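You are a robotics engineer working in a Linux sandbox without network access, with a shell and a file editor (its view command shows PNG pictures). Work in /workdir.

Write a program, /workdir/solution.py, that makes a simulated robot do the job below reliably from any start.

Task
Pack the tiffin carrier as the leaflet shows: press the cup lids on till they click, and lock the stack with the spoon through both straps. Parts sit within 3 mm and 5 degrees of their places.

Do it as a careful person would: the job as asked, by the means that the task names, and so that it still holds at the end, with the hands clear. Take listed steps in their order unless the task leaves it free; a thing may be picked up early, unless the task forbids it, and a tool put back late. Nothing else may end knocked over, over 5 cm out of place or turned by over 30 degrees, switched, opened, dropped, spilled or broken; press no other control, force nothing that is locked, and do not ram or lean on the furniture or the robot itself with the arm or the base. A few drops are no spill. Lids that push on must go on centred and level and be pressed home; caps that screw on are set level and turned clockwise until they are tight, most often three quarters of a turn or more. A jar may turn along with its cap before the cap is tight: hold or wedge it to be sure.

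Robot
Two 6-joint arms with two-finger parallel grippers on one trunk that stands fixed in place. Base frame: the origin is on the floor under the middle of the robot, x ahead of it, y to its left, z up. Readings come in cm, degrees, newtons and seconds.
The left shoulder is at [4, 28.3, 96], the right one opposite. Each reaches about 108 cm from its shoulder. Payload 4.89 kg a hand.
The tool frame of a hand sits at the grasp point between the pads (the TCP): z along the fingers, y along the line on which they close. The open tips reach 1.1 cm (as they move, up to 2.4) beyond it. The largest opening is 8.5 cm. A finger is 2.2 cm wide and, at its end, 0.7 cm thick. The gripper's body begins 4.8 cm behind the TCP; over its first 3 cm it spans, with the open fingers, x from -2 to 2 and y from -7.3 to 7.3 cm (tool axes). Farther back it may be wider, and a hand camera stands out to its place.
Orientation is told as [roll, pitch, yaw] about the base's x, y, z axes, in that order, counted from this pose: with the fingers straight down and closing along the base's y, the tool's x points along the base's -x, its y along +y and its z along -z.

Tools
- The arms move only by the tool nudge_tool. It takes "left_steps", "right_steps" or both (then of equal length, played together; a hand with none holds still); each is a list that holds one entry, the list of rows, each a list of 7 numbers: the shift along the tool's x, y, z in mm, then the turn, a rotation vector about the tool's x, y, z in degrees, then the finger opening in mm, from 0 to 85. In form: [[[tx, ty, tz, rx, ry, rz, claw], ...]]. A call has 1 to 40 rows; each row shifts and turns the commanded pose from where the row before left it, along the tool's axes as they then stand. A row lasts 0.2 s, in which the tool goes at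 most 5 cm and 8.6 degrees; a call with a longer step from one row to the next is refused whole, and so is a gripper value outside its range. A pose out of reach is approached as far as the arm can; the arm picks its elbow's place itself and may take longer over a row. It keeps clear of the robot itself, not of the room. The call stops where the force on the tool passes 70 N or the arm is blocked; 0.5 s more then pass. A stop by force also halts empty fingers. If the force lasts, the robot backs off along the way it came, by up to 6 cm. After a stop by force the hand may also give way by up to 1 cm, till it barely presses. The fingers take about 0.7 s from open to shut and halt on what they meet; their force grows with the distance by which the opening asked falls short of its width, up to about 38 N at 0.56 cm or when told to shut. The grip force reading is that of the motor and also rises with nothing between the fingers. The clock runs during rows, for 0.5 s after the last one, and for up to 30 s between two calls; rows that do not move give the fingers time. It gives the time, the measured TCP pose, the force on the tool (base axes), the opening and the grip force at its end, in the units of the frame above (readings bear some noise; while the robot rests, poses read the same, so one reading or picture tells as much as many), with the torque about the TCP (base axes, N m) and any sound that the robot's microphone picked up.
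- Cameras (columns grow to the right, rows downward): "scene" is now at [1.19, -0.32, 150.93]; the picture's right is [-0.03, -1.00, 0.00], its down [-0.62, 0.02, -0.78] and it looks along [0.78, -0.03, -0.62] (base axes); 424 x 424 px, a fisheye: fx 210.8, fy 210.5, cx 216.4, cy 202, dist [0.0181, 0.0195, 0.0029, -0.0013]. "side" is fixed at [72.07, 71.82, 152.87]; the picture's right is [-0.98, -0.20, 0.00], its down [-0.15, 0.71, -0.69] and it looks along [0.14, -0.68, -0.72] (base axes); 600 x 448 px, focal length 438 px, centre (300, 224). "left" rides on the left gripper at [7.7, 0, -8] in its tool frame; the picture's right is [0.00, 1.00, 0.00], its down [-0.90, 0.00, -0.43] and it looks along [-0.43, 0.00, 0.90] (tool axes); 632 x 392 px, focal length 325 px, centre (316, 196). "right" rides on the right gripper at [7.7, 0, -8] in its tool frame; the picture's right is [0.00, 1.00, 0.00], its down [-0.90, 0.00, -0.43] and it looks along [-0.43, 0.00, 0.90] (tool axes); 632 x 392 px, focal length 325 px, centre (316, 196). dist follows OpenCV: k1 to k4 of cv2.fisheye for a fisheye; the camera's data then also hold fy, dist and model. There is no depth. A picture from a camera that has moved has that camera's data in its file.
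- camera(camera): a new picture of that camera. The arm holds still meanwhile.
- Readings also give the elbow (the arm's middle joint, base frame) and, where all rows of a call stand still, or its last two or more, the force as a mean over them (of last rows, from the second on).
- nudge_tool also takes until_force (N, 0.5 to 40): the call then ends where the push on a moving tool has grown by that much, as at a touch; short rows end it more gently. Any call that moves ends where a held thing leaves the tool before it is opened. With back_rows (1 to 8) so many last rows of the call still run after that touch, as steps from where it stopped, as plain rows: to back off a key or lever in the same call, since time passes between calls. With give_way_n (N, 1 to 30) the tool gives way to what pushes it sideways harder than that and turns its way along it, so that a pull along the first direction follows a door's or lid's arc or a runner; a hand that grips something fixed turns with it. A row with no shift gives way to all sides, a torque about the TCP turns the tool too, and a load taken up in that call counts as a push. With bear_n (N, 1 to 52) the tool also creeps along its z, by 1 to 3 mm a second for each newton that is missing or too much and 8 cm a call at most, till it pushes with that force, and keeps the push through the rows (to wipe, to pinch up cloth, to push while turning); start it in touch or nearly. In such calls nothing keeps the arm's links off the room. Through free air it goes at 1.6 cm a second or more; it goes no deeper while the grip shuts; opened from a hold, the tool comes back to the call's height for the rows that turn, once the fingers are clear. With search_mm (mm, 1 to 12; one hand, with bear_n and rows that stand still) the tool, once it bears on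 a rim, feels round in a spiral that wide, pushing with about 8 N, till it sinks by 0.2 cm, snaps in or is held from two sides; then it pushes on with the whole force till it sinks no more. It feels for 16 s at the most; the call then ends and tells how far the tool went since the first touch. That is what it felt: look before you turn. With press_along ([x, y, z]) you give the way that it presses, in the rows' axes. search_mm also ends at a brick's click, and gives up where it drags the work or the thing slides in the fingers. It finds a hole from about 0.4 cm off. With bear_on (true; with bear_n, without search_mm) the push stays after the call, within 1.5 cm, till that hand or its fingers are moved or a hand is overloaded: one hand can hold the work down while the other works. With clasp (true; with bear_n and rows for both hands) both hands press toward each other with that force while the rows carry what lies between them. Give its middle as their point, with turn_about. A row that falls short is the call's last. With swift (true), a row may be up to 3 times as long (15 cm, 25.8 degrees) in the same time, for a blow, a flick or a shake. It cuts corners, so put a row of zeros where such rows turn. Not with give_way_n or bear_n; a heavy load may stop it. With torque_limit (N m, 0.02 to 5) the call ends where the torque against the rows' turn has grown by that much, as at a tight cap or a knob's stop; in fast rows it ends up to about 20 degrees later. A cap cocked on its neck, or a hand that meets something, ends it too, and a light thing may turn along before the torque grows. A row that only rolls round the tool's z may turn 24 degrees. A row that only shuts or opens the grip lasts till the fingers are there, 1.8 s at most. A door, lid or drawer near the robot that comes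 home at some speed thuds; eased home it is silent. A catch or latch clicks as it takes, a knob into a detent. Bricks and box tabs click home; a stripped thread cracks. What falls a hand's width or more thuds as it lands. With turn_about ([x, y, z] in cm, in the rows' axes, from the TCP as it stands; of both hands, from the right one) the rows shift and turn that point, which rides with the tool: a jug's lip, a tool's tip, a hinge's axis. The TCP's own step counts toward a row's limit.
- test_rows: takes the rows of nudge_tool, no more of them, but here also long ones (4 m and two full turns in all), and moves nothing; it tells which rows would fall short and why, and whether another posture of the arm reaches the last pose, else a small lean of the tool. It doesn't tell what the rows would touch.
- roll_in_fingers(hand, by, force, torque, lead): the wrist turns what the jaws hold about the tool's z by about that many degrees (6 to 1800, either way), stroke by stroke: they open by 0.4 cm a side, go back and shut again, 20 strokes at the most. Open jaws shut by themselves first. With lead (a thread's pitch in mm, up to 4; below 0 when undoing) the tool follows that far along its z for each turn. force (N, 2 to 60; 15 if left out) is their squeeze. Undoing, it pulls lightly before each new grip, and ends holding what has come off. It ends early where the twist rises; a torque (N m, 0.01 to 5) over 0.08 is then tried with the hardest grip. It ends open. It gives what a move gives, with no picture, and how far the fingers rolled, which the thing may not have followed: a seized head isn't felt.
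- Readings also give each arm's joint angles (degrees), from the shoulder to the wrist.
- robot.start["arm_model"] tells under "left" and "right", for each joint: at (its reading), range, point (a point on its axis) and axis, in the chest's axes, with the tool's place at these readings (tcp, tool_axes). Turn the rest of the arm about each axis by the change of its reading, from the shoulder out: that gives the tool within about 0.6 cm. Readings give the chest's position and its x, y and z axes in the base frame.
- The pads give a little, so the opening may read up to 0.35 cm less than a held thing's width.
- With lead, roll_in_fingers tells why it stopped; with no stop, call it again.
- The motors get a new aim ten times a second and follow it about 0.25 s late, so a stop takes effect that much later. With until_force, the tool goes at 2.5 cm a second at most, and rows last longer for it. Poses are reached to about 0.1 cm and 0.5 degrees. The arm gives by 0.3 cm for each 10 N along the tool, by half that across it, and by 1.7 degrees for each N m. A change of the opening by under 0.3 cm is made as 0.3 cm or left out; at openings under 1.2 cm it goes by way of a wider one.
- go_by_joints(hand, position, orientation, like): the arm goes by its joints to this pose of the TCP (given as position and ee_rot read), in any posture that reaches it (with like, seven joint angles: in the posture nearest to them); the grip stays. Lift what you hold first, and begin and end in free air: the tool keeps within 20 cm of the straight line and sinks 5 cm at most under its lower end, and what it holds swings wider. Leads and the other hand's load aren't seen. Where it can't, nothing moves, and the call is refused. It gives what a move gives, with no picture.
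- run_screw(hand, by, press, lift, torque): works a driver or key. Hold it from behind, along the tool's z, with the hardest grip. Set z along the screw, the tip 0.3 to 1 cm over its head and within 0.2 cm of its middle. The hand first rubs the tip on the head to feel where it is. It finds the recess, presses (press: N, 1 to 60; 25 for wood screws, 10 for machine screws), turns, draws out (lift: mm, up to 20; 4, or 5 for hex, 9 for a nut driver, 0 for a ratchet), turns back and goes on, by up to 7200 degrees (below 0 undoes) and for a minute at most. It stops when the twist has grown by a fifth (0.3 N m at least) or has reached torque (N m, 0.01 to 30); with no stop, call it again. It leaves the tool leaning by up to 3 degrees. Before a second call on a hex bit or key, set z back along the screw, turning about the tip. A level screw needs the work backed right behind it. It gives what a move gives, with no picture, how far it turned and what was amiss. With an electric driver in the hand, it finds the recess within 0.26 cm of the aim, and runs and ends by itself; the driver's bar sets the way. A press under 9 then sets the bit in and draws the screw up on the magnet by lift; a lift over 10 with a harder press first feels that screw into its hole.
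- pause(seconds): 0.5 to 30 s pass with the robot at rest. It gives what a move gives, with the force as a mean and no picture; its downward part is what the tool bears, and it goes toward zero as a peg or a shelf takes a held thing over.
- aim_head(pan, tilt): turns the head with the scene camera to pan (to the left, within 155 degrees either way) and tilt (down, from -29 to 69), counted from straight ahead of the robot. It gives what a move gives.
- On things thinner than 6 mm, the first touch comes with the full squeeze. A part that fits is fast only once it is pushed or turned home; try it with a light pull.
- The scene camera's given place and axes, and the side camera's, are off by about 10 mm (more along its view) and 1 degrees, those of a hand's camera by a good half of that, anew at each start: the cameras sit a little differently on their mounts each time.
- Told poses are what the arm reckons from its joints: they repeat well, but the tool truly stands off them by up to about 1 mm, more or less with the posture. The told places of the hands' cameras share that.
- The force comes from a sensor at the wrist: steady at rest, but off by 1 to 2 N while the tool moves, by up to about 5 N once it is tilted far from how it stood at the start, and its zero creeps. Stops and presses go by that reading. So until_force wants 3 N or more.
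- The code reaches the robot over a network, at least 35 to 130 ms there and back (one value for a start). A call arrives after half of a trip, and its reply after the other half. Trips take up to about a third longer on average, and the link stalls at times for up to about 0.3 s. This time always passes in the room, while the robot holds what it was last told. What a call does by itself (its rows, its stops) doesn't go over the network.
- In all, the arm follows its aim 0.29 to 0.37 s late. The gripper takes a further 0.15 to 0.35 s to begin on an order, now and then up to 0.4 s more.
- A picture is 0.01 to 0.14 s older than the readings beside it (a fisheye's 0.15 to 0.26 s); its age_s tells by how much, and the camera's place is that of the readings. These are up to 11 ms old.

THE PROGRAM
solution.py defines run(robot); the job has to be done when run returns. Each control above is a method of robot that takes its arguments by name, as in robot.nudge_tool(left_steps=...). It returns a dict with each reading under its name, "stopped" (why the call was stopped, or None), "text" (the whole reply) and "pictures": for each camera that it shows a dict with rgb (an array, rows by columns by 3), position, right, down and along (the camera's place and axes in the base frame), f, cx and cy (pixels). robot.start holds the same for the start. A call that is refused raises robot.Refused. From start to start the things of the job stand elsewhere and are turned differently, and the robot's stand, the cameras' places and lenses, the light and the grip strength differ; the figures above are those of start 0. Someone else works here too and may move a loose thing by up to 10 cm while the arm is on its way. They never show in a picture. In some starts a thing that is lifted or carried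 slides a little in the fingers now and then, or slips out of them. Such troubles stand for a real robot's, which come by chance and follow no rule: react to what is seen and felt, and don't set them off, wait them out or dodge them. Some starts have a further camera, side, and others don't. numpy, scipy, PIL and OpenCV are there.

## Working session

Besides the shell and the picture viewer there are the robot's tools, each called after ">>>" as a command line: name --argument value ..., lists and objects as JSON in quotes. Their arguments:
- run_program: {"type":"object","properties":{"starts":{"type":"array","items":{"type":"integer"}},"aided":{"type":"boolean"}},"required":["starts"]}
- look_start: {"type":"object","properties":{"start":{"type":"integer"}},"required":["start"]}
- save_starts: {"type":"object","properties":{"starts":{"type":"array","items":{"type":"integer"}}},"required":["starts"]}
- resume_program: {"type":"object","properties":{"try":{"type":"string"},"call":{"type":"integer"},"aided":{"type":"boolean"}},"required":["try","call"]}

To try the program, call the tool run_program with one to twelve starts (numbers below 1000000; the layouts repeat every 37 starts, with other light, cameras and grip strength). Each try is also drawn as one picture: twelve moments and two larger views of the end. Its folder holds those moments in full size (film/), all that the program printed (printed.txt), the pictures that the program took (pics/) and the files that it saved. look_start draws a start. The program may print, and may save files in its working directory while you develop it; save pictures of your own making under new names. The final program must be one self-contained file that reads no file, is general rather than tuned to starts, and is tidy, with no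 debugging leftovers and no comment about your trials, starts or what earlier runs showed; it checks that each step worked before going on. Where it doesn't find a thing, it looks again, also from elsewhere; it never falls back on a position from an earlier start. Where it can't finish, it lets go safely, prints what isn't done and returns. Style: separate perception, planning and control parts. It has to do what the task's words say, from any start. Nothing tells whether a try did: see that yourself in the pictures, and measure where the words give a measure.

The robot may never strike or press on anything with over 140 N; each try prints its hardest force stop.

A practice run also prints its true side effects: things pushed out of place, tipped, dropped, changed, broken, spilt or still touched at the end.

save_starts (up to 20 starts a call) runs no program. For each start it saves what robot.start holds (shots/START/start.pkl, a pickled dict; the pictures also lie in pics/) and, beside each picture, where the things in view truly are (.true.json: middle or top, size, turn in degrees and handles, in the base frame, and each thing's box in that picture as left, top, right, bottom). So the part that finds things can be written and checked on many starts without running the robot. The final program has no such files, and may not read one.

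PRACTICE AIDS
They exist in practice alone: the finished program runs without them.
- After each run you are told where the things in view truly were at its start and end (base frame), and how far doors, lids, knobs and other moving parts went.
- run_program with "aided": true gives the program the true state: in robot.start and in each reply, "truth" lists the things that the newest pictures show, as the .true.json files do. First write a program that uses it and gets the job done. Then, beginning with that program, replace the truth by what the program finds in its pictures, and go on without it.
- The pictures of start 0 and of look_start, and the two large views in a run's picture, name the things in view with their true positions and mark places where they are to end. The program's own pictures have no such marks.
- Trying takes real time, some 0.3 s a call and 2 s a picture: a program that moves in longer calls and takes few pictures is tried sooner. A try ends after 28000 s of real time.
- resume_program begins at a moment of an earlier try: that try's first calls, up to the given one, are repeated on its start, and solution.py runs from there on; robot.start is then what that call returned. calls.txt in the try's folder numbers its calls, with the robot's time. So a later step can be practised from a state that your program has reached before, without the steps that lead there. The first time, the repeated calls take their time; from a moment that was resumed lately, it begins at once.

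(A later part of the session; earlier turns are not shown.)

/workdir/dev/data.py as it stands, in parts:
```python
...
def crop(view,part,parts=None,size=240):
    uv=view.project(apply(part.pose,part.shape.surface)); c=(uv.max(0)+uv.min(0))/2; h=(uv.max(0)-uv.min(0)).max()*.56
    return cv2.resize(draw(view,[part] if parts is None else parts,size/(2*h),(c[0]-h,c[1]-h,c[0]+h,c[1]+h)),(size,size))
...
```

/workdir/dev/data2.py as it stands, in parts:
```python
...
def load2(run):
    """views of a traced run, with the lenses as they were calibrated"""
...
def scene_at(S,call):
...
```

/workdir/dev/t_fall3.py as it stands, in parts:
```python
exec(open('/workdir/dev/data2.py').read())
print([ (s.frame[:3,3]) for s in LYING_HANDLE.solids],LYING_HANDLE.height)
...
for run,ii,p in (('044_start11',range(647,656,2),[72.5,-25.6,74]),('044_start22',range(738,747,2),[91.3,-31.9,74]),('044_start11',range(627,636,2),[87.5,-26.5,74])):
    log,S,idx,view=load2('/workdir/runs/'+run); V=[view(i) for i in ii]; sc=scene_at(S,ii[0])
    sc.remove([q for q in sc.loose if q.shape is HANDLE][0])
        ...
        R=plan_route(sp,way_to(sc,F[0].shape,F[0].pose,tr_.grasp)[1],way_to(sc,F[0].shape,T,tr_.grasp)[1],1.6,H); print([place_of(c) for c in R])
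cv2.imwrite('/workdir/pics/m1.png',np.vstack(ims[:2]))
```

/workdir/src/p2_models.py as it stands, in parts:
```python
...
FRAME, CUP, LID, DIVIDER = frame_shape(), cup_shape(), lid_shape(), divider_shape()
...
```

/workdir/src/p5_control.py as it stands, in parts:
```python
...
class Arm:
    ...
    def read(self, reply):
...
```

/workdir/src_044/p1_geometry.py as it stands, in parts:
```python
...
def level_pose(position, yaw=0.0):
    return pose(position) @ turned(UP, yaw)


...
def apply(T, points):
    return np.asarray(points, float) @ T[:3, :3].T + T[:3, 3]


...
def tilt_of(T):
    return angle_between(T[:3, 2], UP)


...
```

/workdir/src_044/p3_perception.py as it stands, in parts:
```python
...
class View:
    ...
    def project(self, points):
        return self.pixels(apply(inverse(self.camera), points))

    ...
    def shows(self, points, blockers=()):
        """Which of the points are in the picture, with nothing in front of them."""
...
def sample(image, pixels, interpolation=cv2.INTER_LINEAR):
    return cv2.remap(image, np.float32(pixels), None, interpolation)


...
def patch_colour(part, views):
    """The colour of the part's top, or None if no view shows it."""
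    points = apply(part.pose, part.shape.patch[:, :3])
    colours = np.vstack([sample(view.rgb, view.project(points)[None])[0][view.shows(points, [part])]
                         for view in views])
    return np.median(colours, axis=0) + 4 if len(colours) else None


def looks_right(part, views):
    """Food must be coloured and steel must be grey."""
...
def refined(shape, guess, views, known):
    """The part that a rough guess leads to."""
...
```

>>> run_program --starts '[43,46,17,20,21,24,25,26,27,28,29,30]' --aided true

```text
start 43: the program ran to its end; ended at 1654 s after 713 calls; force stops 0; side effects: none; picture: runs/047_start43/film.png
truly, at the start (base frame, cm): tiffin frame middle [75.9, -6.5, 83.2], turned -54.0 degrees; deep tiffin tin middle [69.5, 13.8, 78.6], turned 151.0 degrees; tiffin cover middle [65.5, 41.8, 76.6], turned -159.0 degrees; flatbread tin middle [83.3, 42.0, 77.4], turned -164.0 degrees; relish cup middle [64.9, -21.5, 77.1], turned 91.0 degrees; tiffin divider middle [83.9, -41.1, 77.4], turned 1.0 degrees; fried dumpling middle [79.8, -20.8, 77.4], turned 91.0 degrees; relish cup middle [65.0, -29.3, 77.1], turned 91.0 degrees; deep tiffin tin middle [85.6, 11.8, 78.3], turned -179.0 degrees; fried dumpling middle [79.9, -27.6, 77.4], turned 131.0 degrees; tiffin handle middle [86.5, -26.2, 79.1], turned -89.0 degrees; relish cup middle [70.7, -38.1, 77.1], turned 33.0 degrees; fried dumpling middle [80.0, -34.4, 77.4], turned 171.0 degrees; locking spoon middle [92.3, -29.6, 76.7], turned -89.0 degrees; relish cup lid middle [72.6, -21.4, 76.7], turned 91.0 degrees; relish cup lid middle [72.7, -29.2, 76.7], turned 91.0 degrees
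truly, at the end (base frame, cm): tiffin frame middle [69.2, -3.4, 83.2], turned -90.0 degrees; deep tiffin tin middle [69.3, -3.5, 77.4], turned 109.0 degrees; tiffin cover middle [69.2, -3.5, 89.5], turned 99.0 degrees; flatbread tin middle [69.2, -3.6, 87.2], turned 154.0 degrees; relish cup middle [72.4, -3.5, 76.4], turned 62.0 degrees; tiffin divider middle [68.6, -2.3, 82.2], turned 30.0 degrees; fried dumpling middle [66.0, -3.5, 82.2], turned 75.0 degrees; relish cup middle [67.7, -0.9, 76.4], turned 36.0 degrees; deep tiffin tin middle [69.3, -3.5, 82.9], turned 87.0 degrees; fried dumpling middle [70.9, -0.6, 82.2], turned 162.0 degrees; tiffin handle middle [69.2, -3.5, 93.3], turned -91.0 degrees; relish cup middle [67.6, -6.3, 76.4], turned 101.0 degrees; fried dumpling middle [70.9, -6.5, 82.2], turned 80.0 degrees; locking spoon middle [69.1, -5.8, 90.9], turned -90.0 degrees; relish cup lid middle [67.6, -6.3, 78.6], turned 148.0 degrees; relish cup lid middle [67.7, -0.9, 78.6], turned 21.0 degrees
Setback: the closed cup slipped out of the fingers.
Setback: the cover slipped out of the fingers.
The carrier is packed and locked.

start 46: the program ran to its end; ended at 1697 s after 720 calls; force stops 0; side effects: none; picture: runs/047_start46/film.png
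truly, at the start (base frame, cm): tiffin frame middle [82.3, -2.5, 83.2], turned -75.0 degrees; deep tiffin tin middle [77.4, 23.8, 78.6], turned 7.0 degrees; tiffin cover middle [74.5, 41.3, 76.6], turned -175.0 degrees; flatbread tin middle [94.9, 39.6, 77.4], turned -154.0 degrees; relish cup middle [69.9, -18.4, 77.1], turned 91.0 degrees; tiffin divider middle [70.9, -43.8, 77.4], turned 104.0 degrees; fried dumpling middle [84.8, -17.7, 77.4], turned 91.0 degrees; relish cup middle [81.9, -44.8, 77.1], turned 160.0 degrees; deep tiffin tin middle [92.3, 18.7, 78.6], turned 90.0 degrees; fried dumpling middle [84.8, -24.5, 77.4], turned 131.0 degrees; tiffin handle middle [91.4, -23.2, 79.1], turned -89.0 degrees; relish cup middle [71.0, -28.5, 77.1], turned 15.0 degrees; fried dumpling middle [84.9, -31.3, 77.4], turned 171.0 degrees; locking spoon middle [97.2, -26.6, 76.7], turned -89.0 degrees; relish cup lid middle [77.0, -20.8, 76.7], turned 7.0 degrees; relish cup lid middle [90.6, -44.2, 76.7], turned 66.0 degrees
truly, at the end (base frame, cm): tiffin frame middle [75.0, -1.8, 83.2], turned -91.0 degrees; deep tiffin tin middle [74.9, -1.9, 77.4], turned -65.0 degrees; tiffin cover middle [74.9, -1.9, 89.5], turned 23.0 degrees; flatbread tin middle [74.9, -1.9, 87.2], turned -177.0 degrees; relish cup middle [78.0, -1.9, 76.4], turned 78.0 degrees; tiffin divider middle [74.2, -3.1, 82.2], turned 149.0 degrees; fried dumpling middle [76.5, -4.7, 82.2], turned -12.0 degrees; relish cup middle [73.4, 0.8, 76.4], turned 119.0 degrees; deep tiffin tin middle [74.8, -1.9, 82.9], turned 87.0 degrees; fried dumpling middle [76.5, 0.9, 82.2], turned -140.0 degrees; tiffin handle middle [74.9, -1.7, 93.3], turned -92.0 degrees; relish cup middle [73.3, -4.5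, 76.4], turned 83.0 degrees; fried dumpling middle [71.6, -1.8, 82.2], turned 167.0 degrees; locking spoon middle [74.9, -4.1, 90.9], turned -92.0 degrees; relish cup lid middle [78.0, -1.9, 78.6], turned -5.0 degrees; relish cup lid middle [73.3, -4.5, 78.6], turned -99.0 degrees
Setback: the cup slipped out of the fingers.
Setback: the lid slipped out of the fingers.
The carrier is packed and locked.

start 17: the program ran to its end; ended at 1603 s after 666 calls; force stops 0; side effects: none; picture: runs/047_start17/film.png
truly, at the start (base frame, cm): tiffin frame middle [76.6, -5.9, 83.2], turned -67.0 degrees; deep tiffin tin middle [67.5, 14.0, 78.6], turned 173.0 degrees; tiffin cover middle [64.7, 35.2, 76.6], turned 164.0 degrees; flatbread tin middle [91.6, 38.7, 77.4], turned 116.0 degrees; relish cup middle [74.3, -48.4, 77.1], turned 74.0 degrees; tiffin divider middle [84.5, -42.7, 77.4], turned 0.0 degrees; fried dumpling middle [80.7, -22.3, 77.4], turned 90.0 degrees; relish cup middle [65.8, -30.6, 77.1], turned 90.0 degrees; deep tiffin tin middle [87.6, 23.0, 78.6], turned 84.0 degrees; fried dumpling middle [80.7, -29.1, 77.4], turned 130.0 degrees; tiffin handle middle [87.3, -27.8, 79.1], turned -90.0 degrees; relish cup middle [65.8, -38.4, 77.1], turned 90.0 degrees; fried dumpling middle [80.7, -35.9, 77.4], turned 170.0 degrees; locking spoon middle [93.1, -31.3, 76.7], turned -90.0 degrees; relish cup lid middle [73.3, -20.4, 76.7], turned 83.0 degrees; relish cup lid middle [73.5, -30.6, 76.7], turned 90.0 degrees
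truly, at the end (base frame, cm): tiffin frame middle [70.2, -3.7, 83.2], turned -90.0 degrees; deep tiffin tin middle [70.2, -3.8, 77.4], turned 112.0 degrees; tiffin cover middle [70.2, -3.8, 89.5], turned 154.0 degrees; flatbread tin middle [70.2, -3.8, 87.2], turned 56.0 degrees; relish cup middle [73.3, -3.8, 76.4], turned 95.0 degrees; tiffin divider middle [69.5, -2.6, 82.2], turned 30.0 degrees; fried dumpling middle [71.9, -6.7, 82.2], turned 60.0 degrees; relish cup middle [68.6, -0.9, 76.4], turned -3.0 degrees; deep tiffin tin middle [70.2, -3.8, 82.9], turned 43.0 degrees; fried dumpling middle [71.7, -0.9, 82.2], turned -135.0 degrees; tiffin handle middle [70.3, -3.6, 93.3], turned -90.0 degrees; relish cup middle [68.5, -6.4, 76.4], turned 160.0 degrees; fried dumpling middle [66.9, -3.8, 82.2], turned -180.0 degrees; locking spoon middle [70.3, -6.1, 90.9], turned -89.0 degrees; relish cup lid middle [73.3, -3.8, 78.6], turned -146.0 degrees; relish cup lid middle [68.6, -0.9, 78.6], turned 20.0 degrees
Setback: the cup isn't where it was.
The carrier is packed and locked.

start 20: the program ran to its end; ended at 1635 s after 714 calls; force stops 0; side effects: none; picture: runs/047_start20/film.png
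truly, at the start (base frame, cm): tiffin frame middle [79.7, -10.6, 83.2], turned -12.0 degrees; deep tiffin tin middle [69.9, 11.5, 78.6], turned 31.0 degrees; tiffin cover middle [69.8, 36.8, 76.6], turned 139.0 degrees; flatbread tin middle [89.7, 34.2, 77.4], turned 3.0 degrees; relish cup middle [66.0, -26.5, 77.1], turned 90.0 degrees; tiffin divider middle [84.7, -46.3, 77.4], turned 0.0 degrees; fried dumpling middle [80.9, -26.0, 77.4], turned 90.0 degrees; relish cup middle [65.4, -50.8, 77.1], turned 92.0 degrees; deep tiffin tin middle [86.6, 16.3, 78.6], turned 92.0 degrees; fried dumpling middle [65.9, -33.5, 77.4], turned 83.0 degrees; tiffin handle middle [87.5, -31.5, 79.1], turned -90.0 degrees; relish cup middle [65.8, -41.0, 77.1], turned -169.0 degrees; fried dumpling middle [80.9, -39.6, 77.4], turned 170.0 degrees; locking spoon middle [93.3, -34.9, 76.7], turned -90.0 degrees; relish cup lid middle [73.7, -26.5, 76.7], turned 90.0 degrees; relish cup lid middle [73.7, -34.3, 76.7], turned 90.0 degrees
truly, at the end (base frame, cm): tiffin frame middle [74.1, -3.6, 83.2], turned -91.0 degrees; deep tiffin tin middle [74.1, -3.7, 77.4], turned -22.0 degrees; tiffin cover middle [74.1, -3.7, 89.5], turned 96.0 degrees; flatbread tin middle [74.1, -3.7, 87.2], turned -41.0 degrees; relish cup middle [77.1, -3.7, 76.4], turned 139.0 degrees; tiffin divider middle [73.5, -2.4, 82.2], turned 30.0 degrees; fried dumpling middle [70.8, -3.6, 82.2], turned 89.0 degrees; relish cup middle [72.5, -0.9, 76.4], turned 51.0 degrees; deep tiffin tin middle [74.1, -3.7, 82.9], turned 58.0 degrees; fried dumpling middle [75.6, -6.6, 82.2], turned 22.0 degrees; tiffin handle middle [74.2, -3.7, 93.3], turned 89.0 degrees; relish cup middle [72.5, -6.3, 76.4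], turned -105.0 degrees; fried dumpling middle [75.8, -0.8, 82.2], turned -121.0 degrees; locking spoon middle [74.2, -6.0, 90.9], turned -90.0 degrees; relish cup lid middle [72.5, -0.9, 78.6], turned 19.0 degrees; relish cup lid middle [77.1, -3.7, 78.6], turned 119.0 degrees
Setback: the carrier isn't where it was.
The carrier is packed and locked.

start 21: the program ran to its end; ended at 1537 s after 655 calls; force stops 0; side effects: none; picture: runs/047_start21/film.png
truly, at the start (base frame, cm): tiffin frame middle [79.7, -9.8, 83.2], turned -127.0 degrees; deep tiffin tin middle [69.5, 11.7, 78.6], turned -77.0 degrees; tiffin cover middle [66.5, 35.5, 76.6], turned -28.0 degrees; flatbread tin middle [91.8, 35.4, 77.4], turned -96.0 degrees; relish cup middle [71.2, -41.7, 77.1], turned 162.0 degrees; tiffin divider middle [76.7, -55.3, 76.5], turned -90.0 degrees; fried dumpling middle [80.9, -26.0, 77.4], turned 90.0 degrees; relish cup middle [66.0, -34.3, 77.1], turned 90.0 degrees; deep tiffin tin middle [87.2, 16.4, 78.6], turned 5.0 degrees; fried dumpling middle [80.9, -32.8, 77.4], turned 130.0 degrees; tiffin handle middle [87.5, -31.5, 79.1], turned -90.0 degrees; relish cup middle [66.1, -52.6, 77.1], turned -132.0 degrees; fried dumpling middle [80.9, -39.6, 77.4], turned 170.0 degrees; locking spoon middle [93.3, -34.9, 76.7], turned -90.0 degrees; relish cup lid middle [73.7, -26.5, 76.7], turned 90.0 degrees; relish cup lid middle [73.7, -34.3, 76.7], turned 90.0 degrees
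truly, at the end (base frame, cm): tiffin frame middle [70.0, -6.9, 83.2], turned -88.0 degrees; deep tiffin tin middle [69.9, -7.0, 77.4], turned -133.0 degrees; tiffin cover middle [69.9, -7.0, 89.5], turned -144.0 degrees; flatbread tin middle [70.0, -6.9, 87.2], turned -151.0 degrees; relish cup middle [73.2, -6.9, 76.4], turned 173.0 degrees; tiffin divider middle [69.2, -5.7, 82.2], turned 32.0 degrees; fried dumpling middle [66.7, -7.1, 82.2], turned 92.0 degrees; relish cup middle [68.3, -4.4, 76.4], turned 37.0 degrees; deep tiffin tin middle [69.9, -7.0, 82.9], turned -11.0 degrees; fried dumpling middle [71.5, -4.2, 82.2], turned 163.0 degrees; tiffin handle middle [69.9, -7.0, 93.3], turned 92.0 degrees; relish cup middle [68.5, -9.8, 76.4], turned -50.0 degrees; fried dumpling middle [71.7, -9.9, 82.2], turned 152.0 degrees; locking spoon middle [70.1, -9.2, 90.9], turned -88.0 degrees; relish cup lid middle [68.3, -4.4, 78.6], turned 17.0 degrees; relish cup lid middle [73.2, -6.9, 78.6], turned 92.0 degrees
The carrier is packed and locked.

start 24: the program ran to its end; ended at 2076 s after 820 calls; force stops 0; side effects: none; picture: runs/047_start24/film.png
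truly, at the start (base frame, cm): tiffin frame middle [83.0, -9.9, 83.2], turned -141.0 degrees; deep tiffin tin middle [78.2, 9.3, 78.6], turned 45.0 degrees; tiffin cover middle [85.9, 29.1, 76.6], turned 111.0 degrees; flatbread tin middle [103.3, 29.6, 77.4], turned -81.0 degrees; relish cup middle [74.6, -23.9, 77.1], turned -41.0 degrees; tiffin divider middle [93.8, -52.1, 77.4], turned 62.0 degrees; fried dumpling middle [74.9, -43.7, 77.4], turned -112.0 degrees; relish cup middle [76.0, -34.3, 77.1], turned 90.0 degrees; deep tiffin tin middle [96.1, 12.2, 78.6], turned 90.0 degrees; fried dumpling middle [90.9, -32.8, 77.4], turned 130.0 degrees; tiffin handle middle [97.5, -31.5, 79.1], turned -90.0 degrees; relish cup middle [80.7, -51.6, 77.1], turned -135.0 degrees; fried dumpling middle [90.9, -39.6, 77.4], turned 170.0 degrees; locking spoon middle [103.3, -34.9, 76.7], turned -90.0 degrees; relish cup lid middle [87.9, -24.8, 76.7], turned 142.0 degrees; relish cup lid middle [83.7, -34.3, 76.7], turned 90.0 degrees
truly, at the end (base frame, cm): tiffin frame middle [77.8, -7.4, 83.2], turned -91.0 degrees; deep tiffin tin middle [77.8, -7.4, 77.4], turned -116.0 degrees; tiffin cover middle [85.9, 29.1, 76.6], turned 111.0 degrees; flatbread tin middle [103.3, 29.6, 77.4], turned -81.0 degrees; relish cup middle [80.7, -7.5, 76.4], turned -47.0 degrees; tiffin divider middle [77.0, -8.6, 82.2], turned 150.0 degrees; fried dumpling middle [79.4, -10.4, 82.2], turned -166.0 degrees; relish cup middle [76.4, -4.7, 76.4], turned 37.0 degrees; deep tiffin tin middle [77.7, -7.4, 82.9], turned 108.0 degrees; fried dumpling middle [74.6, -7.4, 82.2], turned 131.0 degrees; tiffin handle middle [97.5, -31.5, 79.1], turned -90.0 degrees; relish cup middle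 [76.2, -10.2, 76.4], turned -53.0 degrees; fried dumpling middle [79.4, -4.6, 82.2], turned -90.0 degrees; locking spoon middle [103.3, -34.9, 76.7], turned -90.0 degrees; relish cup lid middle [76.2, -10.2, 78.6], turned 63.0 degrees; relish cup lid middle [76.4, -4.7, 78.6], turned 79.0 degrees
d tin.
Setback: the hands can't get at the flatbread tin.
Setback: the hands can't get at the flatbread tin.
Setback: the hands can't get at the flatbread tin.
Setback: the hands can't get at the flatbread tin.
Setback: the hands can't get at the flatbread tin.
Setback: the hands can't get at the flatbread tin.
Setback: the hands can't get at the flatbread tin.
Setback: the hands can't get at the flatbread tin.
Setback: the hands can't get at the flatbread tin.
Setback: the hands can't get at the flatbread tin.
Stopped: too many tries have failed. Not done: flatbread tin, cover, handle, spoon

start 25: the program ran to its end; ended at 1453 s after 619 calls; force stops 0; side effects: none; picture: runs/047_start25/film.png
truly, at the start (base frame, cm): tiffin frame middle [87.6, -8.9, 83.2], turned 28.0 degrees; deep tiffin tin middle [69.6, 10.4, 78.6], turned 155.0 degrees; tiffin cover middle [71.0, 30.0, 76.6], turned -165.0 degrees; flatbread tin middle [92.0, 34.9, 77.4], turned 28.0 degrees; relish cup middle [71.4, -23.8, 77.1], turned -24.0 degrees; tiffin divider middle [89.7, -46.3, 77.4], turned 0.0 degrees; fried dumpling middle [85.9, -26.0, 77.4], turned 90.0 degrees; relish cup middle [71.0, -34.3, 77.1], turned 90.0 degrees; deep tiffin tin middle [91.1, 14.4, 78.6], turned -113.0 degrees; fried dumpling middle [85.9, -32.8, 77.4], turned 130.0 degrees; tiffin handle middle [92.5, -31.5, 79.1], turned -90.0 degrees; relish cup middle [71.0, -42.1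, 77.1], turned 90.0 degrees; fried dumpling middle [69.8, -50.3, 77.4], turned -108.0 degrees; locking spoon middle [98.3, -34.9, 76.7], turned -90.0 degrees; relish cup lid middle [77.3, -52.4, 76.7], turned 168.0 degrees; relish cup lid middle [78.7, -34.3, 76.7], turned 90.0 degrees
truly, at the end (base frame, cm): tiffin frame middle [74.7, -7.8, 83.2], turned 91.0 degrees; deep tiffin tin middle [74.8, -7.8, 77.4], turned 87.0 degrees; tiffin cover middle [74.8, -7.8, 89.5], turned -153.0 degrees; flatbread tin middle [74.9, -7.8, 87.2], turned -22.0 degrees; relish cup middle [78.0, -7.6, 76.4], turned -26.0 degrees; tiffin divider middle [74.1, -6.6, 82.2], turned 32.0 degrees; fried dumpling middle [71.5, -7.9, 82.2], turned 92.0 degrees; relish cup middle [73.1, -5.2, 76.4], turned 59.0 degrees; deep tiffin tin middle [74.8, -7.8, 82.9], turned -113.0 degrees; fried dumpling middle [76.4, -4.9, 82.2], turned 163.0 degrees; tiffin handle middle [74.8, -7.8, 93.3], turned 91.0 degrees; relish cup middle [73.3, -10.4, 76.4], turned 162.0 degrees; fried dumpling middle [76.5, -10.7, 82.2], turned -146.0 degrees; locking spoon middle [74.9, -10.0, 90.9], turned -88.0 degrees; relish cup lid middle [78.0, -7.6, 78.6], turned -131.0 degrees; relish cup lid middle [73.3, -10.4, 78.6], turned 162.0 degrees
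The carrier is packed and locked.

start 26: the program ran to its end; ended at 1469 s after 628 calls; force stops 0; side effects: none; picture: runs/047_start26/film.png
truly, at the start (base frame, cm): tiffin frame middle [85.3, 2.0, 83.2], turned 97.0 degrees; deep tiffin tin middle [74.6, 22.1, 78.6], turned -142.0 degrees; tiffin cover middle [70.0, 42.9, 76.6], turned 53.0 degrees; flatbread tin middle [95.3, 47.4, 77.3], turned 135.0 degrees; relish cup middle [70.0, -17.8, 77.1], turned 73.0 degrees; tiffin divider middle [91.8, -45.3, 77.4], turned 158.0 degrees; fried dumpling middle [89.0, -7.9, 75.9], turned -62.0 degrees; relish cup middle [69.9, -24.3, 77.1], turned 87.0 degrees; deep tiffin tin middle [91.8, 24.0, 78.6], turned 87.0 degrees; fried dumpling middle [84.9, -23.7, 77.4], turned 127.0 degrees; tiffin handle middle [91.5, -22.8, 79.1], turned -93.0 degrees; relish cup middle [72.0, -42.4, 77.1], turned -162.0 degrees; fried dumpling middle [78.1, -33.7, 77.4], turned 60.0 degrees; locking spoon middle [97.1, -26.6, 76.7], turned -93.0 degrees; relish cup lid middle [78.0, -17.0, 76.7], turned 87.0 degrees; relish cup lid middle [77.6, -24.8, 76.7], turned 87.0 degrees
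truly, at the end (base frame, cm): tiffin frame middle [74.8, 1.6, 83.2], turned 90.0 degrees; deep tiffin tin middle [74.8, 1.7, 77.4], turned 151.0 degrees; tiffin cover middle [74.7, 1.7, 89.5], turned 45.0 degrees; flatbread tin middle [74.7, 1.7, 87.2], turned 6.0 degrees; relish cup middle [77.8, 1.6, 76.4], turned 29.0 degrees; tiffin divider middle [76.1, 1.6, 82.2], turned -90.0 degrees; fried dumpling middle [71.4, 1.6, 82.3], turned 56.0 degrees; relish cup middle [73.3, 4.3, 76.4], turned 21.0 degrees; deep tiffin tin middle [74.8, 1.6, 82.9], turned 90.0 degrees; fried dumpling middle [76.4, 4.4, 82.2], turned -173.0 degrees; tiffin handle middle [74.8, 1.7, 93.3], turned -90.0 degrees; relish cup middle [73.3, -1.0, 76.4], turned -83.0 degrees; fried dumpling middle [76.4, -1.2, 82.2], turned -1.0 degrees; locking spoon middle [74.7, -0.6, 90.9], turned -90.0 degrees; relish cup lid middle [73.3, -1.0, 78.6], turned 146.0 degrees; relish cup lid middle [73.3, 4.3, 78.6], turned 160.0 degrees
Setback: the cup isn't where it was.
The carrier is packed and locked.

start 27: the program ran to its end; ended at 1724 s after 730 calls; force stops 0; side effects: none; picture: runs/047_start27/film.png
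truly, at the start (base frame, cm): tiffin frame middle [80.0, -2.9, 83.2], turned -8.0 degrees; deep tiffin tin middle [73.9, 18.6, 78.6], turned 54.0 degrees; tiffin cover middle [71.0, 46.5, 76.5], turned 110.0 degrees; flatbread tin middle [92.5, 41.8, 77.4], turned -175.0 degrees; relish cup middle [70.1, -17.8, 77.1], turned 90.0 degrees; tiffin divider middle [88.8, -37.6, 77.4], turned 0.0 degrees; fried dumpling middle [85.0, -17.2, 77.4], turned 90.0 degrees; relish cup middle [70.1, -25.6, 77.1], turned 90.0 degrees; deep tiffin tin middle [92.5, 25.6, 78.6], turned 97.0 degrees; fried dumpling middle [85.0, -24.0, 77.4], turned 130.0 degrees; tiffin handle middle [91.6, -22.7, 79.1], turned -90.0 degrees; relish cup middle [71.6, -33.8, 77.1], turned -79.0 degrees; fried dumpling middle [85.0, -30.8, 77.4], turned 170.0 degrees; locking spoon middle [97.4, -26.2, 76.7], turned -90.0 degrees; relish cup lid middle [77.8, -17.7, 76.7], turned 90.0 degrees; relish cup lid middle [77.8, -25.5, 76.7], turned 90.0 degrees
truly, at the end (base frame, cm): tiffin frame middle [74.7, 0.4, 83.2], turned 89.0 degrees; deep tiffin tin middle [74.6, 0.3, 77.4], turned -16.0 degrees; tiffin cover middle [74.6, 0.4, 89.5], turned 44.0 degrees; flatbread tin middle [74.7, 0.4, 87.2], turned 177.0 degrees; relish cup middle [77.7, 0.3, 76.4], turned 69.0 degrees; tiffin divider middle [74.1, 1.7, 82.2], turned 29.0 degrees; fried dumpling middle [76.3, -2.5, 82.2], turned -12.0 degrees; relish cup middle [73.1, 3.1, 76.4], turned 29.0 degrees; deep tiffin tin middle [74.7, 0.4, 82.9], turned 100.0 degrees; fried dumpling middle [76.4, 3.2, 82.2], turned -140.0 degrees; tiffin handle middle [74.7, 0.4, 93.3], turned -92.0 degrees; relish cup middle [72.9, -2.4, 76.4], turned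 -5.0 degrees; fried dumpling middle [71.5, 0.4, 82.2], turned 168.0 degrees; locking spoon middle [74.7, -1.9, 90.9], turned -92.0 degrees; relish cup lid middle [73.1, 3.1, 78.6], turned 62.0 degrees; relish cup lid middle [72.9, -2.4, 78.6], turned 164.0 degrees
Setback: the lid isn't where it was.
Setback: the cover slipped out of the fingers.
The carrier is packed and locked.

start 28: the program ran to its end; ended at 2203 s after 902 calls; force stops 0; side effects: none; picture: runs/047_start28/film.png
truly, at the start (base frame, cm): tiffin frame middle [78.2, -16.4, 83.2], turned -171.0 degrees; deep tiffin tin middle [71.9, 5.9, 78.6], turned 152.0 degrees; tiffin cover middle [73.2, 30.7, 76.6], turned 102.0 degrees; flatbread tin middle [91.2, 22.4, 77.4], turned -101.0 degrees; relish cup middle [73.8, -29.3, 76.5], turned 12.0 degrees; tiffin divider middle [94.8, -58.9, 77.4], turned 170.0 degrees; fried dumpling middle [76.9, -56.4, 77.4], turned -24.0 degrees; relish cup middle [69.7, -41.4, 77.1], turned 91.0 degrees; deep tiffin tin middle [90.8, 4.8, 78.6], turned -94.0 degrees; fried dumpling middle [84.6, -39.6, 77.4], turned 131.0 degrees; tiffin handle middle [91.1, -38.1, 79.1], turned -89.0 degrees; relish cup middle [69.9, -49.2, 77.1], turned 91.0 degrees; fried dumpling middle [84.7, -46.4, 77.4], turned 171.0 degrees; locking spoon middle [97.0, -41.5, 76.7], turned -89.0 degrees; relish cup lid middle [82.4, -31.3, 76.7], turned 27.0 degrees; relish cup lid middle [77.4, -41.3, 76.7], turned 91.0 degrees
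truly, at the end (base frame, cm): tiffin frame middle [74.5, -13.6, 83.2], turned 87.0 degrees; deep tiffin tin middle [74.6, -13.6, 77.4], turned 60.0 degrees; tiffin cover middle [74.5, -13.6, 89.5], turned 122.0 degrees; flatbread tin middle [74.5, -13.6, 87.2], turned -92.0 degrees; relish cup middle [77.6, -13.7, 76.4], turned -57.0 degrees; tiffin divider middle [75.9, -13.7, 82.2], turned -93.0 degrees; fried dumpling middle [76.1, -16.6, 82.2], turned -60.0 degrees; relish cup middle [73.0, -10.7, 76.4], turned 54.0 degrees; deep tiffin tin middle [74.5, -13.7, 82.9], turned -99.0 degrees; fried dumpling middle [76.2, -10.8, 82.2], turned -143.0 degrees; tiffin handle middle [74.4, -13.5, 93.3], turned 87.0 degrees; relish cup middle [72.8, -16.2, 76.4], turned 171.0 degrees; fried dumpling middle [71.3, -13.6, 82.2], turned -173.0 degrees; locking spoon middle [74.4, -15.8, 90.9], turned -92.0 degrees; relish cup lid middle [73.0, -10.7, 78.6], turned -141.0 degrees; relish cup lid middle [77.6, -13.7, 78.6], turned 99.0 degrees
Setback: the hands can't get at the cup.
Setback: the hands can't get at the cup.
Setback: the hands can't get at the cup.
Setback: the hands can't get at the cup.
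Setback: the hands can't get at the cup.
Setback: the hands can't get at the cup.
Setback: the hands can't get at the cup.
Setback: the hands can't get at the cup.
Setback: the hands can't get at the cup.
Setback: the hands can't get at the cup.
Setback: the cup had fallen over.
Setback: the cup had fallen over.
The carrier is packed and locked.

start 29: the program ran to its end; ended at 1710 s after 728 calls; force stops 0; side effects: none; picture: runs/047_start29/film.png
truly, at the start (base frame, cm): tiffin frame middle [78.6, -1.2, 83.2], turned -67.0 degrees; deep tiffin tin middle [73.8, 22.6, 78.6], turned 172.0 degrees; tiffin cover middle [70.5, 43.2, 76.6], turned 150.0 degrees; flatbread tin middle [95.0, 47.4, 77.2], turned 64.0 degrees; relish cup middle [70.4, -15.0, 77.1], turned -39.0 degrees; tiffin divider middle [87.2, -42.7, 77.4], turned 70.0 degrees; fried dumpling middle [85.9, -16.0, 77.4], turned 90.0 degrees; relish cup middle [71.0, -24.3, 77.1], turned 90.0 degrees; deep tiffin tin middle [94.3, 25.3, 78.6], turned 96.0 degrees; fried dumpling middle [96.7, -39.4, 77.4], turned -175.0 degrees; tiffin handle middle [92.5, -21.5, 79.1], turned -90.0 degrees; relish cup middle [70.1, -36.2, 77.1], turned 123.0 degrees; fried dumpling middle [85.9, -29.6, 77.4], turned 170.0 degrees; locking spoon middle [98.3, -25.0, 76.7], turned -90.0 degrees; relish cup lid middle [78.7, -16.5, 76.7], turned 90.0 degrees; relish cup lid middle [78.7, -24.3, 76.7], turned 90.0 degrees
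truly, at the end (base frame, cm): tiffin frame middle [75.4, 1.3, 83.2], turned -90.0 degrees; deep tiffin tin middle [75.3, 1.3, 77.4], turned 103.0 degrees; tiffin cover middle [75.4, 1.5, 89.5], turned 150.0 degrees; flatbread tin middle [75.3, 1.4, 87.2], turned -65.0 degrees; relish cup middle [78.4, 1.3, 76.4], turned -50.0 degrees; tiffin divider middle [74.6, 0.2, 82.2], turned 150.0 degrees; fried dumpling middle [77.0, 4.3, 82.2], turned 139.0 degrees; relish cup middle [73.8, 4.0, 76.4], turned 27.0 degrees; deep tiffin tin middle [75.2, 1.4, 82.9], turned 87.0 degrees; fried dumpling middle [72.0, 1.4, 82.2], turned -95.0 degrees; tiffin handle middle [75.4, 1.4, 93.3], turned -90.0 degrees; relish cup middle [73.8, -1.3, 76.4], turned -159.0 degrees; fried dumpling middle [76.9, -1.6, 82.2], turned 108.0 degrees; locking spoon middle [75.5, -0.9, 90.9], turned -91.0 degrees; relish cup lid middle [73.8, 4.0, 78.6], turned 7.0 degrees; relish cup lid middle [78.4, 1.3, 78.6], turned 89.0 degrees
Setback: the dumpling had to be put where it can be gripped.
The carrier is packed and locked.

start 30: the program ran to its end; ended at 374 s after 192 calls; force stops 0; side effects: none; picture: runs/047_start30/film.png
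truly, at the start (base frame, cm): tiffin frame middle [89.5, 3.0, 83.2], turned 92.0 degrees; deep tiffin tin middle [70.3, 16.7, 78.6], turned -30.0 degrees; tiffin cover middle [74.3, 39.9, 76.6], turned 22.0 degrees; flatbread tin middle [93.9, 45.3, 77.4], turned 122.0 degrees; relish cup middle [69.6, -15.8, 77.1], turned 92.0 degrees; tiffin divider middle [89.0, -34.9, 77.4], turned 2.0 degrees; fried dumpling middle [85.3, -21.2, 77.4], turned 30.0 degrees; relish cup middle [69.9, -23.6, 77.1], turned 92.0 degrees; deep tiffin tin middle [94.1, 24.7, 78.6], turned 4.0 degrees; fried dumpling middle [78.1, -40.9, 77.4], turned -121.0 degrees; tiffin handle middle [91.3, -20.0, 79.1], turned -88.0 degrees; relish cup middle [70.2, -30.0, 77.1], turned -174.0 degrees; fried dumpling middle [85.0, -28.3, 77.4], turned 172.0 degrees; locking spoon middle [97.2, -23.3, 76.7], turned -88.0 degrees; relish cup lid middle [79.4, -13.1, 76.7], turned 166.0 degrees; relish cup lid middle [77.6, -23.3, 76.7], turned 92.0 degrees
truly, at the end (base frame, cm): tiffin frame middle [89.5, 3.0, 83.2], turned 92.0 degrees; deep tiffin tin middle [70.3, 16.7, 78.6], turned -30.0 degrees; tiffin cover middle [74.3, 39.9, 76.6], turned 22.0 degrees; flatbread tin middle [93.9, 45.3, 77.4], turned 122.0 degrees; relish cup middle [2.6, -17.1, 6.9], turned 93.0 degrees; tiffin divider middle [89.0, -34.9, 77.4], turned 2.0 degrees; fried dumpling middle [85.3, -21.2, 77.4], turned 30.0 degrees; relish cup middle [69.9, -23.6, 77.1], turned 92.0 degrees; deep tiffin tin middle [94.1, 24.7, 78.6], turned 4.0 degrees; fried dumpling middle [78.1, -40.9, 77.4], turned -121.0 degrees; tiffin handle middle [91.3, -20.0, 79.1], turned -88.0 degrees; relish cup middle [70.2, -30.0,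 77.1], turned -174.0 degrees; fried dumpling middle [85.0, -28.3, 77.4], turned 172.0 degrees; locking spoon middle [97.2, -23.3, 76.7], turned -88.0 degrees; relish cup lid middle [79.4, -13.1, 76.7], turned 166.0 degrees; relish cup lid middle [77.6, -23.3, 76.7], turned 92.0 degrees
Setback: the upturned cup slipped out of the fingers.
Stopped: the cup can't be found. Not done: frame, first deep tin, green relish, red relish, yellow relish, lid of the green relish, lid of the red relish, lid of the yellow relish, second deep tin, divider, dumpling 1, dumpling 2, dumpling 3, flatbread tin, cover, handle, spoon
```

```bash
cd /workdir; head -14 runs/047_start30/out.txt | cut -c1-330; echo; grep -v "SEAT\|stack \|stock" runs/047_start28/out.txt | sed -n 1,90p | cut -c1-190 | grep -v "held\|lowered" | awk '!s[substr($0,7)]++'
```

```text
[40] survey missing [] [0.49, 0.52] 
    {'left': array([-0.47,  0.54, -0.09, -0.76, -0.13, -0.11]), 'right': array([-0.22,  0.24, -0.72,  0.33, -0.87,  0.02])} 
    spoon:0.76/0 handle:0.76/0 cup:0.74/0 cup:0.71/0 lid:0.69/0 lid:0.65/0 lid:0.62/0 dumpling:0.71/0 dumpling:0.71/0 dumpling:0.63/0 upturned cup:0.55/0 divider:0.54/0 flatbread tin:0.63/0 deep tin:0.59/0 cover:0.63/0 deep tin:0.59/0 frame:0.51/0
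[40] PICK upturned cup [ 69.53 -15.8   75.6 ] right slant 55 merit 1.19 t=142 sim=81
[47]    follow 2 True upturned cup s0.50 tilt 0.0/0 err [-0.07 -0.01  0.  ] raw s0.52 z 75.67 t 0.2
[53]    REPLY stopped in row 10 (right hand): the held thing left the tool; the commanded pose is now the measured one 
Setback: the upturned cup slipped out of the fingers.
[53] look over [76.88 -9.2  84.46] ['cup']
[54]    REPLY  thud
[64]    now missing ['cup'] frame s0.51 tilt 0.2/0 err [0.01 0.03 0.04] yaw 0.2
[64] look over [ 69.53 -15.81  75.6 ] ['cup']
[74]    now missing ['cup'] frame s0.51 tilt 0.2/0 err [0.01 0.03 0.04] yaw 0.2
[74] look over [ 76.57 -19.72  74.  ] ['cup']
[84]    now missing ['cup'] frame s0.51 tilt 0.2/0 err [0.01 0.03 0.04] yaw 0.2

[39] survey missing [] [0.36, 0.4] 
    {'left': array([-0.04, -0.27, -0.18,  0.32, -0.17, -0.09]), 'right': array([ 0.57, -0.49, -0.94,  0.16,  0.1 ,  0.52])} 
    handle:0.76/0 spoon:0.77/0 cup:0.72/0 cup:0.71/0 lid:0.68/0 lid:0.64/0 lid:0.65/0 divider:0.64/0 dumpling:0.66/0 dumpling:0.65/0 dumpling:0.63/0 cup:0.63/39 deep tin:0.64/0 flatbread tin
[39] PICK frame [ 78.17 -16.35  74.03] right slant 0 merit 1.65 t=122 sim=78
[46]    follow 2 True frame s0.70 tilt 0.0/0 err [-0.07  0.01  0.05] yaw 0.2 raw s0.70 z 74.00 t 0.2
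[66] PICK deep tin [71.91  5.93 75.6 ] left slant 0 merit 1.61 t=163 sim=144
[73]    follow 2 True deep tin s0.61 tilt 0.0/0 err [0.04 0.05 0.  ] raw s0.63 z 75.65 t 0.3
Setback: the hands can't get at the cup.
[106] look over [ 71.7  -16.9   96.78] ['cup']
[119]    now missing [] cup s0.69 tilt 38.8/39 err [-0.04 -0.92  0.42]
[126] look over [ 76.18 -11.59  96.68] ['cup']
[137]    now missing [] cup s0.74 tilt 38.4/39 err [-0.02 -0.91  0.37]
[144] look over [80.35 -6.06 96.74] ['cup']
[155]    now missing ['cup'] cover s0.64 tilt 0.0/0 err [0.04 0.03 0.  ]
[155] look over [ 73.78 -30.21  75.37] ['cup']
[165]    now missing [] cup s0.65 tilt 38.8/39 err [-0.02 -0.92  0.4 ]
[172] look over [ 78.96 -34.77  96.8 ] ['cup']
[183]    now missing [] cup s0.62 tilt 38.9/39 err [-0.04 -0.93  0.4 ]
[190] look over [ 83.89 -39.64  96.71] ['cup']
[201]    now missing [] cup s0.58 tilt 38.8/39 err [-0.01 -0.91  0.38]
[208] look over [ 88.55 -44.81  96.69] ['cup']
[219] look over [ 73.79 -30.21  75.38] ['cup']
[229]    now missing [] cup s0.65 tilt 38.5/39 err [-0.02 -0.91  0.39]
[236] look over [ 79.14 -25.84  96.66] ['cup']
[247]    now missing [] cup s0.63 tilt 39.1/39 err [-0.03 -0.95  0.39]
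[254] look over [ 84.26 -21.24  96.66] ['cup']
[265]    now missing [] cup s0.67 tilt 38.6/39 err [-0.05 -0.9   0.37]
[272] look over [ 87.95 -16.59  96.99] ['cup']
[283]    now missing [] cup s0.67 tilt 39.3/39 err [-0.04 -0.95  0.41]
[290] look over [ 89.09 -12.51  97.37] ['cup']
[301]    now missing [] upturned cup s0.63 tilt 36.9/39 err [-0.13 -0.77  0.34]
[301] PICK upturned cup [ 73.67 -30.07  75.34] right slant 55 merit 1.52 t=3042 sim=837
[306]    follow 2 True upturned cup s0.64 tilt 37.9/39 err [-0.03 -0.75  0.52] raw s0.64 z 75.52 t 37.9
Setback: the cup had fallen over.
[321] look over [ 84.74 -25.27  86.44] ['cup']
[332]    now missing [] lying cup s0.61 tilt 0.4/89 err [-0.06 -0.04 -0.86] yaw 89.9
[332] PICK lying cup [ 88.84 -22.24  74.04] right slant 45 merit 1.02 t=3070 sim=900
[337]    follow 2 True lying cup s0.72 tilt 0.0/89 err [-0.08 -0.04 -0.9 ] yaw 89.6 raw s0.75 z 74.05 t 0.5
[352] look over [ 85.76 -23.13  85.89] ['cup']
[363]    now missing [] cup s0.76 tilt 0.5/0 err [-0.   -0.02  0.04]
[363] PICK cup [ 91.4  -19.32  74.04] right slant 0 merit 0.57 t=3100 sim=966
[368]    follow 2 True cup s0.77 tilt 0.0/0 err [ 0.03 -0.03  0.  ] raw s0.79 z 74.03 t 0.5
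[396] PICK cup [ 69.62 -41.48  75.6 ] right slant 14 merit 0.73 t=3133 sim=1048
[401]    follow 2 True cup s0.81 tilt 0.0/0 err [-0.04 -0.09  0.  ] raw s0.81 z 75.62 t 0.3
[430] PICK cup [ 69.81 -49.26  75.6 ] right slant 14 merit 0.74 t=3169 sim=1131
[435]    follow 2 True cup s0.79 tilt 0.0/0 err [-0.05 -0.07  0.  ] raw s0.80 z 75.63 t 0.3
[463] PICK lid [ 77.33 -41.29  75.6 ] right slant 0 merit 0.97 t=3205 sim=1214
[468]    follow 2 True lid s0.79 tilt 0.0/0 err [-0.02  0.    0.  ] raw s0.79 z 75.60 t 0.0
[484]    REPLY stopped in row 32 (right hand): the force on the tool changed by as much as was asked; the commanded pose now lies on the row's li snap
[496] PICK lid [ 82.31 -31.38  75.6 ] right slant 8 merit 0.79 t=3243 sim=1297
[501]    follow 2 True lid s0.70 tilt 0.0/0 err [-0.09 -0.05  0.  ] raw s0.71 z 75.63 t 0.1
[517]    REPLY stopped in row 31 (right hand): the force on the tool changed by as much as was asked; the commanded pose now lies on the row's li snap
[529] PICK lid [ 84.05 -54.65  75.6 ] right slant 8 merit 0.79 t=3281 sim=1379
[534]    follow 2 True lid s0.70 tilt 0.0 at [ 84.08 -54.67  75.6 ] raw s0.70 z 75.60 t 0.1
```

```bash
cd /workdir; cat > /tmp/c.py <<'E'
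exec(open('/workdir/dev/data2.py').read())
ims=[]
for run,ii,T in (('047_start30',None,level_pose([69.53,-15.8,75.6],0)),('047_start28',range(292,301,2),None),('047_start28',range(146,155,2),None)):
    log,S,idx,view=load2('/workdir/runs/'+run); V=[view(i) for i in (ii and [i for i in idx if ii[0]-1<=i<=ii[-1]+1] or idx[:8])]
    if T is None: T=[q for q in scene_at(S,90).loose if q.shape is CUP and tilt_of(q.pose)>20][0].pose
    r=refined(CUP,T,V,[]); print(run,round(r.score,2),patch_colour(r,V),looks_right(r,V))
    for v in V:
        P=apply(r.pose,CUP.patch[:,:3]); s=v.shows(P,[r]); print('   ',s.sum(),np.median(sample(v.rgb,v.project(P)[None])[0][s],0) if s.any() else '')
    ims+=[crop(v,r,[],160) for v in V[:5]]
cv2.imwrite('/workdir/pics/m1.png',np.vstack([np.hstack(ims[i:i+5]) for i in (0,5,10)]))
E
OMP_NUM_THREADS=1 python3 /tmp/c.py 2>&1 | grep -v Warn
```

```text
047_start30 0.22 [48.31 54.8  33.94] False
    21 [48.11 58.17 31.7 ]
    17 [49.03 55.29 33.47]
    21 [47.   52.03 30.94]
    21 [37.3  43.89 22.53]
    21 [47.14 52.27 30.32]
    15 [47.25 50.91 29.16]
    7 [22.56 25.25 11.71]
    0 
047_start28 0.66 [40.34 50.29 31.  ] False
    21 [31.67 43.7  24.7 ]
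    4 [37.67 50.96 24.53]
    11 [36.21 45.4  26.59]
    21 [42.3  52.66 35.44]
    6 [33.87 42.82 25.4 ]
047_start28 0.76 [40.62 49.84 30.84] False
    21 [32.49 43.65 26.09]
    0 
    21 [36.22 45.28 25.34]
    0 
    21 [41.47 50.99 30.47]
```

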